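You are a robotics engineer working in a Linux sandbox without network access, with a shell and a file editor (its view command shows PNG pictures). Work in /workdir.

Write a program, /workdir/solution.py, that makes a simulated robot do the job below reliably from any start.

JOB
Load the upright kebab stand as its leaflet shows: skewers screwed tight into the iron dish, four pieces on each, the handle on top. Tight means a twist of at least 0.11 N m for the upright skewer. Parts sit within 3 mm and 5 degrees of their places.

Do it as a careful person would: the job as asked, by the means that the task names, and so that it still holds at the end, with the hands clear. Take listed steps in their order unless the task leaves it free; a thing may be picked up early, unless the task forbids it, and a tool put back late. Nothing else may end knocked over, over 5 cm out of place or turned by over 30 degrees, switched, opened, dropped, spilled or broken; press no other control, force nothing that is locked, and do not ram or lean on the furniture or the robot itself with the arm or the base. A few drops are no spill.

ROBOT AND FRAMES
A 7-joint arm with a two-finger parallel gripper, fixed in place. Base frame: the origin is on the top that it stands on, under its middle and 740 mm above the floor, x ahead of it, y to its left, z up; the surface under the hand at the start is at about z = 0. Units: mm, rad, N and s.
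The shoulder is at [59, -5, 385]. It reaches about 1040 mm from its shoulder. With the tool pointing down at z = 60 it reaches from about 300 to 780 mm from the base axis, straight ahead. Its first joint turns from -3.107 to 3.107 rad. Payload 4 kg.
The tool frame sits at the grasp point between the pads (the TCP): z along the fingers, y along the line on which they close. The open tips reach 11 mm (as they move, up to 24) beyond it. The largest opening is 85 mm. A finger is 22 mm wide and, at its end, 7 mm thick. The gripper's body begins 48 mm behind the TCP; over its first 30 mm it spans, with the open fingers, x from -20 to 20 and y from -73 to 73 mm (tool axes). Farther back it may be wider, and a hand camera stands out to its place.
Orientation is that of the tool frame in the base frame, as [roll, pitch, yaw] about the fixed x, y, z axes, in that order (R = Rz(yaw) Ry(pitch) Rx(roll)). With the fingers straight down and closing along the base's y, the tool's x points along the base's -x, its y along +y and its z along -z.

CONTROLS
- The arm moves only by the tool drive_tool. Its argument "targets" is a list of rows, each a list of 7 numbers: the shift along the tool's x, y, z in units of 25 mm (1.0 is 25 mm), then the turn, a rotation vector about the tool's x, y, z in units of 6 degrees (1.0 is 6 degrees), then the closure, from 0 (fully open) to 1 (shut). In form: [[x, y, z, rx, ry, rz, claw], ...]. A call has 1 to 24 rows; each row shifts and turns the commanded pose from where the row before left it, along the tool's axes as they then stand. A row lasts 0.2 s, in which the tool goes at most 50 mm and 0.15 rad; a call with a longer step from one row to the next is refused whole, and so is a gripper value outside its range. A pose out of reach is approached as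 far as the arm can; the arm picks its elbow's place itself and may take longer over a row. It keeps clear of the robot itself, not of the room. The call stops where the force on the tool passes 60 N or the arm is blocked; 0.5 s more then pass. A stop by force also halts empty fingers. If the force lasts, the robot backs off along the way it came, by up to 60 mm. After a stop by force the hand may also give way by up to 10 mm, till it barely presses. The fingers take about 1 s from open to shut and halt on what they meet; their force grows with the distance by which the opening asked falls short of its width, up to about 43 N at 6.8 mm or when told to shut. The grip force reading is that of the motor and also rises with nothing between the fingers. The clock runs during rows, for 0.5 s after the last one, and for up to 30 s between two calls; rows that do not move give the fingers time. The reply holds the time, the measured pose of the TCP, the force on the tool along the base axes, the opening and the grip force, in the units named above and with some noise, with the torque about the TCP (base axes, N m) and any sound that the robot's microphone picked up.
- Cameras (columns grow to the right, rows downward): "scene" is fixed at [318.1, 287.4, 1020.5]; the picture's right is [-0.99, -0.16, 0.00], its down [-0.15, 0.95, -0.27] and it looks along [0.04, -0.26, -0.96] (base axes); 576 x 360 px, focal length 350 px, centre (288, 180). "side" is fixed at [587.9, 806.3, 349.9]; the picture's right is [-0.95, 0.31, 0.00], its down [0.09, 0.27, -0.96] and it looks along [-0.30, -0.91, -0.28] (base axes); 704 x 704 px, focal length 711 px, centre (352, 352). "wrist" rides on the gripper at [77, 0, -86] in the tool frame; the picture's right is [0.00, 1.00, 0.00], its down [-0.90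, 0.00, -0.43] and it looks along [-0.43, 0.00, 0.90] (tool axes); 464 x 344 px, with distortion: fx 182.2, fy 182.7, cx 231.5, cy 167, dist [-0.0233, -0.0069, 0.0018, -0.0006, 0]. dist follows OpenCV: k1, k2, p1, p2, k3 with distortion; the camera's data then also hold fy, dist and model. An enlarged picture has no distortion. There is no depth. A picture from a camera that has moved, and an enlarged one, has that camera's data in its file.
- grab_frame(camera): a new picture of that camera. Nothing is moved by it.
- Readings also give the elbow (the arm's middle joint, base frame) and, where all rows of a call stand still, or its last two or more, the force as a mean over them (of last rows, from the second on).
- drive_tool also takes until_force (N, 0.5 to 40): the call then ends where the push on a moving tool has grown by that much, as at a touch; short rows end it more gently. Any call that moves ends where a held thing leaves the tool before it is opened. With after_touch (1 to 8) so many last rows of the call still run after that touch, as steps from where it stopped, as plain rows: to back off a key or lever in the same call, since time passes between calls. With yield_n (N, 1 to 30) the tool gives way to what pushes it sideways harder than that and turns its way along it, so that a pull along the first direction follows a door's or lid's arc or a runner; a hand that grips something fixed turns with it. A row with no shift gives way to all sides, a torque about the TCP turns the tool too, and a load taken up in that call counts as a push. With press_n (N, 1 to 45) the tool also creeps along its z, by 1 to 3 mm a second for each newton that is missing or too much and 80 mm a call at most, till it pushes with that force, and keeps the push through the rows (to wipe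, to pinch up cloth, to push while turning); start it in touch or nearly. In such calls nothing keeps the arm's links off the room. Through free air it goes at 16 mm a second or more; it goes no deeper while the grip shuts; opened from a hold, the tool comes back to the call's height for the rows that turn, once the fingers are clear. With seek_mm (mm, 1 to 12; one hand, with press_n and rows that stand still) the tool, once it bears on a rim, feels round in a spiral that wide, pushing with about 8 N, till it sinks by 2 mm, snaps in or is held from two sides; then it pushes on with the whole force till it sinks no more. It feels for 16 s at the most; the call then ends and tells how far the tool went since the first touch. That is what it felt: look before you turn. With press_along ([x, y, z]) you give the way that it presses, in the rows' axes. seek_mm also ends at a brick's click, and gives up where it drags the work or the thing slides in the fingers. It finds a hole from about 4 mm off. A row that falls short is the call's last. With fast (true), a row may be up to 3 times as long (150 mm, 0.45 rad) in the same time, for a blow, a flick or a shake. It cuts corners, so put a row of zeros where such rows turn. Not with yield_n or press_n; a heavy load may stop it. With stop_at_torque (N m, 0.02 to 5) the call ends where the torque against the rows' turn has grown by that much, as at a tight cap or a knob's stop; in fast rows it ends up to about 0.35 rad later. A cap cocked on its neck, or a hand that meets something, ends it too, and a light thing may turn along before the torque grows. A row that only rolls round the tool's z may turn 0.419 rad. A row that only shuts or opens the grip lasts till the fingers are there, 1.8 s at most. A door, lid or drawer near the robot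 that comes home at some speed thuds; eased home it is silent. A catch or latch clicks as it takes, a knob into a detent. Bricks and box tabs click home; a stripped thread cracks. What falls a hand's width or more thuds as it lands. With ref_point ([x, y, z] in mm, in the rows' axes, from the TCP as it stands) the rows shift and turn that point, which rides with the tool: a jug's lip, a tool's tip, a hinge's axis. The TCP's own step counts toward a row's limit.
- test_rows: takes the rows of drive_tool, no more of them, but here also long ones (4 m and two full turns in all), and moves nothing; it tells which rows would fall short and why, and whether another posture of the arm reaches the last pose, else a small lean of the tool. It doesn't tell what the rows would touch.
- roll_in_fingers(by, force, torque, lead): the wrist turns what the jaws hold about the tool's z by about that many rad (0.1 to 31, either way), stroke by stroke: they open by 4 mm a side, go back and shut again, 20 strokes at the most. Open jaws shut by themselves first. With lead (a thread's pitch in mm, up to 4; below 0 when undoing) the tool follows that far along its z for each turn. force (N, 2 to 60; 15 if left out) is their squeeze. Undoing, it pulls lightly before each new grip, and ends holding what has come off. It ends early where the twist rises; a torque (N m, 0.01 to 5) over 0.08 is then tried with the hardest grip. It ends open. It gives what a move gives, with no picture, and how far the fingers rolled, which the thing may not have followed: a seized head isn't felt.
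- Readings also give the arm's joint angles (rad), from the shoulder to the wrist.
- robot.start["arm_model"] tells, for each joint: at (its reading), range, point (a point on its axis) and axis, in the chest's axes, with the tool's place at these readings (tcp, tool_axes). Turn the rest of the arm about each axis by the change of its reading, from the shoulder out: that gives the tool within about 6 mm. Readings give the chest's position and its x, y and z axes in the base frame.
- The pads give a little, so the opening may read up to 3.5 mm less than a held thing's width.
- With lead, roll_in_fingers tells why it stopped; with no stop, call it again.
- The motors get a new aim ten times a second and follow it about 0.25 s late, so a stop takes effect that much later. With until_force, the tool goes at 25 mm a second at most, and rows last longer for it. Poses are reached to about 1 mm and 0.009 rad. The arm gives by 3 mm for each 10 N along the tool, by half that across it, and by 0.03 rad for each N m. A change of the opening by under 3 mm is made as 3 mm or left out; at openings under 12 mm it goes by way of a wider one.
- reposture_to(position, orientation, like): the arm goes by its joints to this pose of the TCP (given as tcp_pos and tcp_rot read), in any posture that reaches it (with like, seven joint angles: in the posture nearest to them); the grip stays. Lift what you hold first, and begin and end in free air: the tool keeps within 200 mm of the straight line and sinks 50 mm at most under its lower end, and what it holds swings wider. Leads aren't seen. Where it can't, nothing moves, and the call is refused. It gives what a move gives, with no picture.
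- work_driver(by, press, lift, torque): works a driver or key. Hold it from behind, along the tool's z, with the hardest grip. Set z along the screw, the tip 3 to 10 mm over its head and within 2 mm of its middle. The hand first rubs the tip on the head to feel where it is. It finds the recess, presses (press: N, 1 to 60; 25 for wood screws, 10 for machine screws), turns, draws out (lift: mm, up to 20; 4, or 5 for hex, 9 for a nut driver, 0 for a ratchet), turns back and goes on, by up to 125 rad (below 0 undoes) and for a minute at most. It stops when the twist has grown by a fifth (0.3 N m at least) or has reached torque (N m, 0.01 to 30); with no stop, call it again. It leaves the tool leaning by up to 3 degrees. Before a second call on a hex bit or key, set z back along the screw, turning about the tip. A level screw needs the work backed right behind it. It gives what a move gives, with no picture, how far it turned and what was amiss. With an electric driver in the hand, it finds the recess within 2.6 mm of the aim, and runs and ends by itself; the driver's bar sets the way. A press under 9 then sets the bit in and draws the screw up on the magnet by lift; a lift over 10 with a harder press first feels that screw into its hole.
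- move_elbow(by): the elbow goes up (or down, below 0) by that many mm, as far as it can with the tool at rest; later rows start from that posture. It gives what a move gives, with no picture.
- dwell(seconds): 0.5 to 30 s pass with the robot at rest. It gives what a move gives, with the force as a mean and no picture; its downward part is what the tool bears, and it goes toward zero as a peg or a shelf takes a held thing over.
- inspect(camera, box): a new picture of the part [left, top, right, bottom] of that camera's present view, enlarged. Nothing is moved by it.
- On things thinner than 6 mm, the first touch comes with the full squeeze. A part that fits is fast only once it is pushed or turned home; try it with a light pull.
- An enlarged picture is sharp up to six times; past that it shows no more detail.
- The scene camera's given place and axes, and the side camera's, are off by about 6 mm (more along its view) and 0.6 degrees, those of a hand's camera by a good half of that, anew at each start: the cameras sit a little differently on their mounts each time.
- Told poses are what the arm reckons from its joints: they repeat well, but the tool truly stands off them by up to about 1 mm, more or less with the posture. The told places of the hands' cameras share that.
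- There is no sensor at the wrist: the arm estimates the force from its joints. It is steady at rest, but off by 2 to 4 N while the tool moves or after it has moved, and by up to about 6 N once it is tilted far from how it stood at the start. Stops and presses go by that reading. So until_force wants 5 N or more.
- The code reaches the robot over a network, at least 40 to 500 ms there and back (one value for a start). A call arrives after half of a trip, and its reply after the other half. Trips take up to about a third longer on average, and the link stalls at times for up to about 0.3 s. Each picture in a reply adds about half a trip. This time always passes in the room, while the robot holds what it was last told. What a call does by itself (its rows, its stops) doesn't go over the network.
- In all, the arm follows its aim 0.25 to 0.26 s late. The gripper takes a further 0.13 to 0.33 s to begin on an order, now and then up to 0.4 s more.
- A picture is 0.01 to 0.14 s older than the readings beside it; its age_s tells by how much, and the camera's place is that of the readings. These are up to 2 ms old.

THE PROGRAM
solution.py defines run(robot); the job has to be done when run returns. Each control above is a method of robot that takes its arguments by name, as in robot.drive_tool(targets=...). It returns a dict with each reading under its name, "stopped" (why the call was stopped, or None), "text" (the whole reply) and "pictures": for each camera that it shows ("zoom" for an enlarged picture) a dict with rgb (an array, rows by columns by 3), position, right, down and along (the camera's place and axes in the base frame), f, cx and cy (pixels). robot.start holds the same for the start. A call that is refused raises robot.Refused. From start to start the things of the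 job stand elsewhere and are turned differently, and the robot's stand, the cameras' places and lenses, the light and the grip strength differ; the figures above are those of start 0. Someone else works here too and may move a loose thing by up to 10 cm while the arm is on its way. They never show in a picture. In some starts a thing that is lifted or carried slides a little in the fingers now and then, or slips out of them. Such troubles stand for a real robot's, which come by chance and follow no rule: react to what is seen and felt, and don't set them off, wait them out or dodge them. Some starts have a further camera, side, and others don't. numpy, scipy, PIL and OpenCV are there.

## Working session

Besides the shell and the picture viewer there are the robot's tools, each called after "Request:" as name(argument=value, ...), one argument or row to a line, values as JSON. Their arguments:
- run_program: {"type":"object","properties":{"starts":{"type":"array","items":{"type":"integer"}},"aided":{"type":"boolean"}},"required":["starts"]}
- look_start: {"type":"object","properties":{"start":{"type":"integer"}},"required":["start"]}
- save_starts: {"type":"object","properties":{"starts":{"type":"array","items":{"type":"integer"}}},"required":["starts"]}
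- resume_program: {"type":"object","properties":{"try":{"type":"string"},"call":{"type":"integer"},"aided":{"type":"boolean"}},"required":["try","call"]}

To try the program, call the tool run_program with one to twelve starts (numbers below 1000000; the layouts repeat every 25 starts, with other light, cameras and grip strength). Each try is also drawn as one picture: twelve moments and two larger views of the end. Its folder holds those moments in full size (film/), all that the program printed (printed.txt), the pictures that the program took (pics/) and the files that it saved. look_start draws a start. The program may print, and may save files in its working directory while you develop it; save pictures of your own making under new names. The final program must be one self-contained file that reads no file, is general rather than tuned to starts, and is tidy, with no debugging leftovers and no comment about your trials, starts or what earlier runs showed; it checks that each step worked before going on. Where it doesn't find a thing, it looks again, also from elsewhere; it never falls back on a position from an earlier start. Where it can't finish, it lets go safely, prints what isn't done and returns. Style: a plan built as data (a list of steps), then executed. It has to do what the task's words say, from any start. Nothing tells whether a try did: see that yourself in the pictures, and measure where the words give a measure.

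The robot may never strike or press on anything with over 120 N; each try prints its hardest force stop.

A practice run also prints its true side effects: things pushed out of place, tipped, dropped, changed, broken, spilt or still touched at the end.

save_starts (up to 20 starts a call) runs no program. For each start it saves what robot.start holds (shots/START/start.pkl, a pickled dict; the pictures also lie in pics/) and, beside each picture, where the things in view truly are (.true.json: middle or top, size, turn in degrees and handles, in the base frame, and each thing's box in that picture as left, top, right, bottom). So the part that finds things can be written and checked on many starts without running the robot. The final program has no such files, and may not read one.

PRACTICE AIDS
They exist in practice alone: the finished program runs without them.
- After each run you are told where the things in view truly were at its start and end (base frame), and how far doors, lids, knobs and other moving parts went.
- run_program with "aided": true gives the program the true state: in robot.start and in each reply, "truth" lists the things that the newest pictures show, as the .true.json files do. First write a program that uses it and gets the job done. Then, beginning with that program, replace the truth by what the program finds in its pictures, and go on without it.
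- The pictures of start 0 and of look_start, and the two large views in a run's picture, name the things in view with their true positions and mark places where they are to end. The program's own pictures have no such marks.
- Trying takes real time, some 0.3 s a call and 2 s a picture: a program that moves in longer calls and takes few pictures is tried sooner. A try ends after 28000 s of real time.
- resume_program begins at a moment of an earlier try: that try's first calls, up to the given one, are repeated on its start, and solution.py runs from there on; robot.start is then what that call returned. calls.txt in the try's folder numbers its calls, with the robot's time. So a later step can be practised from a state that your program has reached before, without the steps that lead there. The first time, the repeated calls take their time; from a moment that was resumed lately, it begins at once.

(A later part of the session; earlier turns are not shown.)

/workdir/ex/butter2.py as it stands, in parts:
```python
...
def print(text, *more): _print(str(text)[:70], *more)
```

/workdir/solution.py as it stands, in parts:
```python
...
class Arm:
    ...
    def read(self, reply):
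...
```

```bash
cd /workdir; cmp solution.py keep_039.py && echo same; python - <<'E'
import numpy as np
# dish (x, y, yaw); cubes (x, y, yaw), as told at the end of each try
D={1200:((339,-119,-57),[(378,-93,-147),(297,-97,153),(341,-166,93),(297,-97,-119),(377,-93,-146),(341,-166,-179),(378,-93,122),(341,-166,-87),(297,-97,-119)],62),
1201:((621,-107,147),[(668,-109,87),(596,-147,147),(600,-66,117),(669,-110,177),(600,-66,116),(596,-146,148),(600,-65,117),(669,-109,87),(596,-147,-123)],-92),
1203:((322,230,-96),[(295,193,55),(304,274,113),(369,225,-6),(304,273,113),(295,192,53),(370,225,-97),(304,273,23),(369,225,83),(295,192,-126)],-97),
1208:((412,9,-142),[(366,3,97),(430,52,157),(441,-27,36),(366,3,97),(430,53,-112),(441,-28,-142),(430,53,-22),(442,-28,-142),(366,3,8)],98),
1222:((521,350,157),[(502,307,-22),(568,355,6),(493,387,37),(567,355,-84),(492,387,127),(503,307,157),(502,307,67),(493,388,-54),(567,355,-173)],-83),
1224:((273,-216,175),[(269,-263,-97),(235,-189,-36),(315,-197,-66),(316,-196,-67),(235,-190,-36),(269,-263,-6),(315,-196,-65),(269,-263,-5),(234,-190,-125)],-65),
1205:((220,-207,175),[(181,-181,145),(216,-254,84),(263,-187,24),(263,-187,-156),(217,-255,-5),(182,-180,-125),(181,-181,55),(263,-188,-65),(217,-254,-4)],-65),
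1210:((256,167,-89),[(304,167,-89),(233,207,123),(233,126,-119),(233,126,152),(303,167,-89),(233,207,31),(303,168,92),(232,208,-148),(233,126,63)],31),
1213:((262,224,-95),[(235,186,54),(309,220,85),(243,266,-66),(242,266,-66),(309,219,-5),(235,186,145),(242,267,-65),(234,185,145),(309,220,86)],-95),
1216:((175,-216,94),[(196,-174,152),(128,-219,-86),(202,-256,122),(197,-174,63),(128,-220,93),(201,-255,-55),(201,-256,123),(195,-174,-116),(128,-220,-176)],-146),
1218:((396,19,-135),[(350,7,-167),(408,65,-107),(429,-13,134),(430,-13,-133),(350,7,13),(408,64,-16),(351,7,14),(429,-14,-135),(408,64,-106)],106),
1220:((295,-240,4),[(257,-266,-146),(292,-193,-87),(338,-260,-26),(337,-261,64),(256,-267,34),(291,-193,-86),(257,-266,124),(338,-261,65),(292,-193,-86)],5)}
for s,((x,y,a),P,h) in D.items():
    e=[];o=[]
    for px,py,t in P:
        k=round((np.degrees(np.arctan2(py-y,px-x))-a-90)/120); r=a+90+120*k
        e.append((t-r+45)%90-45); o.append(np.hypot(px-x-47*np.cos(np.radians(r)),py-y-47*np.sin(np.radians(r))))
    print(s,e,'max off %.1f'%max(o),'handle',(h-a+60)%120-60)
E
cat runs/039_start1213/printed.txt | tail -8
```

```text
same
1200 [0, 0, 0, -2, 1, -2, -1, 0, -2] max off 1.5 handle -1
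1201 [0, 0, 0, 0, -1, 1, 0, 0, 0] max off 1.2 handle 1
1203 [1, -1, 0, -1, -1, -1, -1, -1, 0] max off 1.5 handle -1
1208 [-1, -1, -2, -1, 0, 0, 0, 0, 0] max off 1.1 handle 0
1222 [1, -1, 0, -1, 0, 0, 0, -1, 0] max off 1.0 handle 0
1224 [-2, -1, -1, -2, -1, -1, 0, 0, 0] max off 1.1 handle 0
1205 [0, -1, -1, -1, 0, 0, 0, 0, 1] max off 1.6 handle 0
1210 [0, 2, 0, 1, 0, 0, 1, 1, 2] max off 1.3 handle 0
1213 [-1, 0, -1, -1, 0, 0, 0, 0, 1] max off 1.2 handle 0
1216 [-2, 0, -2, -1, -1, 1, -1, 0, 0] max off 1.4 handle 0
1218 [-2, -2, -1, 2, -2, -1, -1, 0, -1] max off 1.5 handle 1
1220 [0, -1, 0, 0, 0, 0, 0, 1, 0] max off 1.0 handle 1
stand skewer 3 on its stud: the part has slipped out of the fingers
stand skewer 3 on its stud: no way to grip the fallen skewer
thread the orange piece on skewer 1: the orange piece has shifted in the fingers
thread the orange piece on skewer 2: the part has slipped out of the fingers
The kebab stand is loaded.
```

View /workdir/runs/039_start1213/film.png

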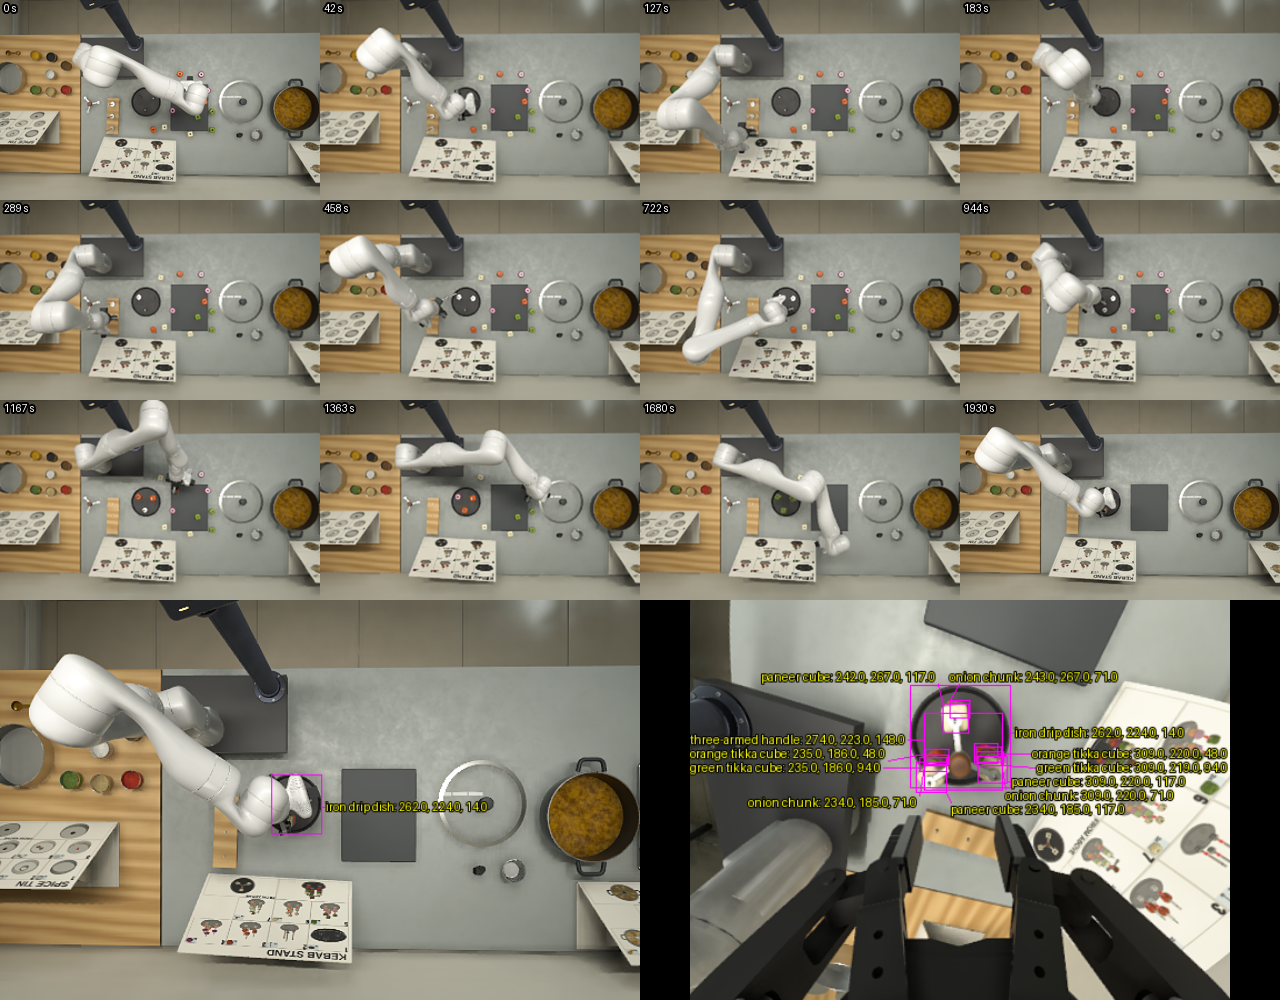

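```bash
cd /workdir && cmp solution.py runs/039_start1213/solution.py && echo "identical to the tried file"; head -16 solution.py; grep -nE "open\(|pickle|truth|trial|\bdev\b|TODO|time\.sleep|imwrite|np\.load" solution.py; grep -n "print(" solution.py; python -c "import ast;ast.parse(open('solution.py').read());print('parses')"; grep -L "The kebab stand is loaded" runs/039*/printed.txt; grep -l "tight" runs/039*/printed.txt
```

```text
identical to the tried file
"""Loads the upright kebab stand as its leaflet shows.

The scene camera gives a rough map of the counter. The hand camera measures
each part just before it is gripped and again before it is fitted.
"""

import collections
import copy
import functools
import itertools

import cv2
import numpy as np
from scipy import ndimage, optimize
from scipy.spatial.transform import Rotation

2474:                    print(f"setting down: {trouble}")
2526:            print(f"{step.words}: {trouble}")
2530:            print(f"clearing up: {trouble}")
2541:    print("Not done: " + "; ".join(step.words for step in undone) if undone else "The kebab stand is loaded.")
parses
```

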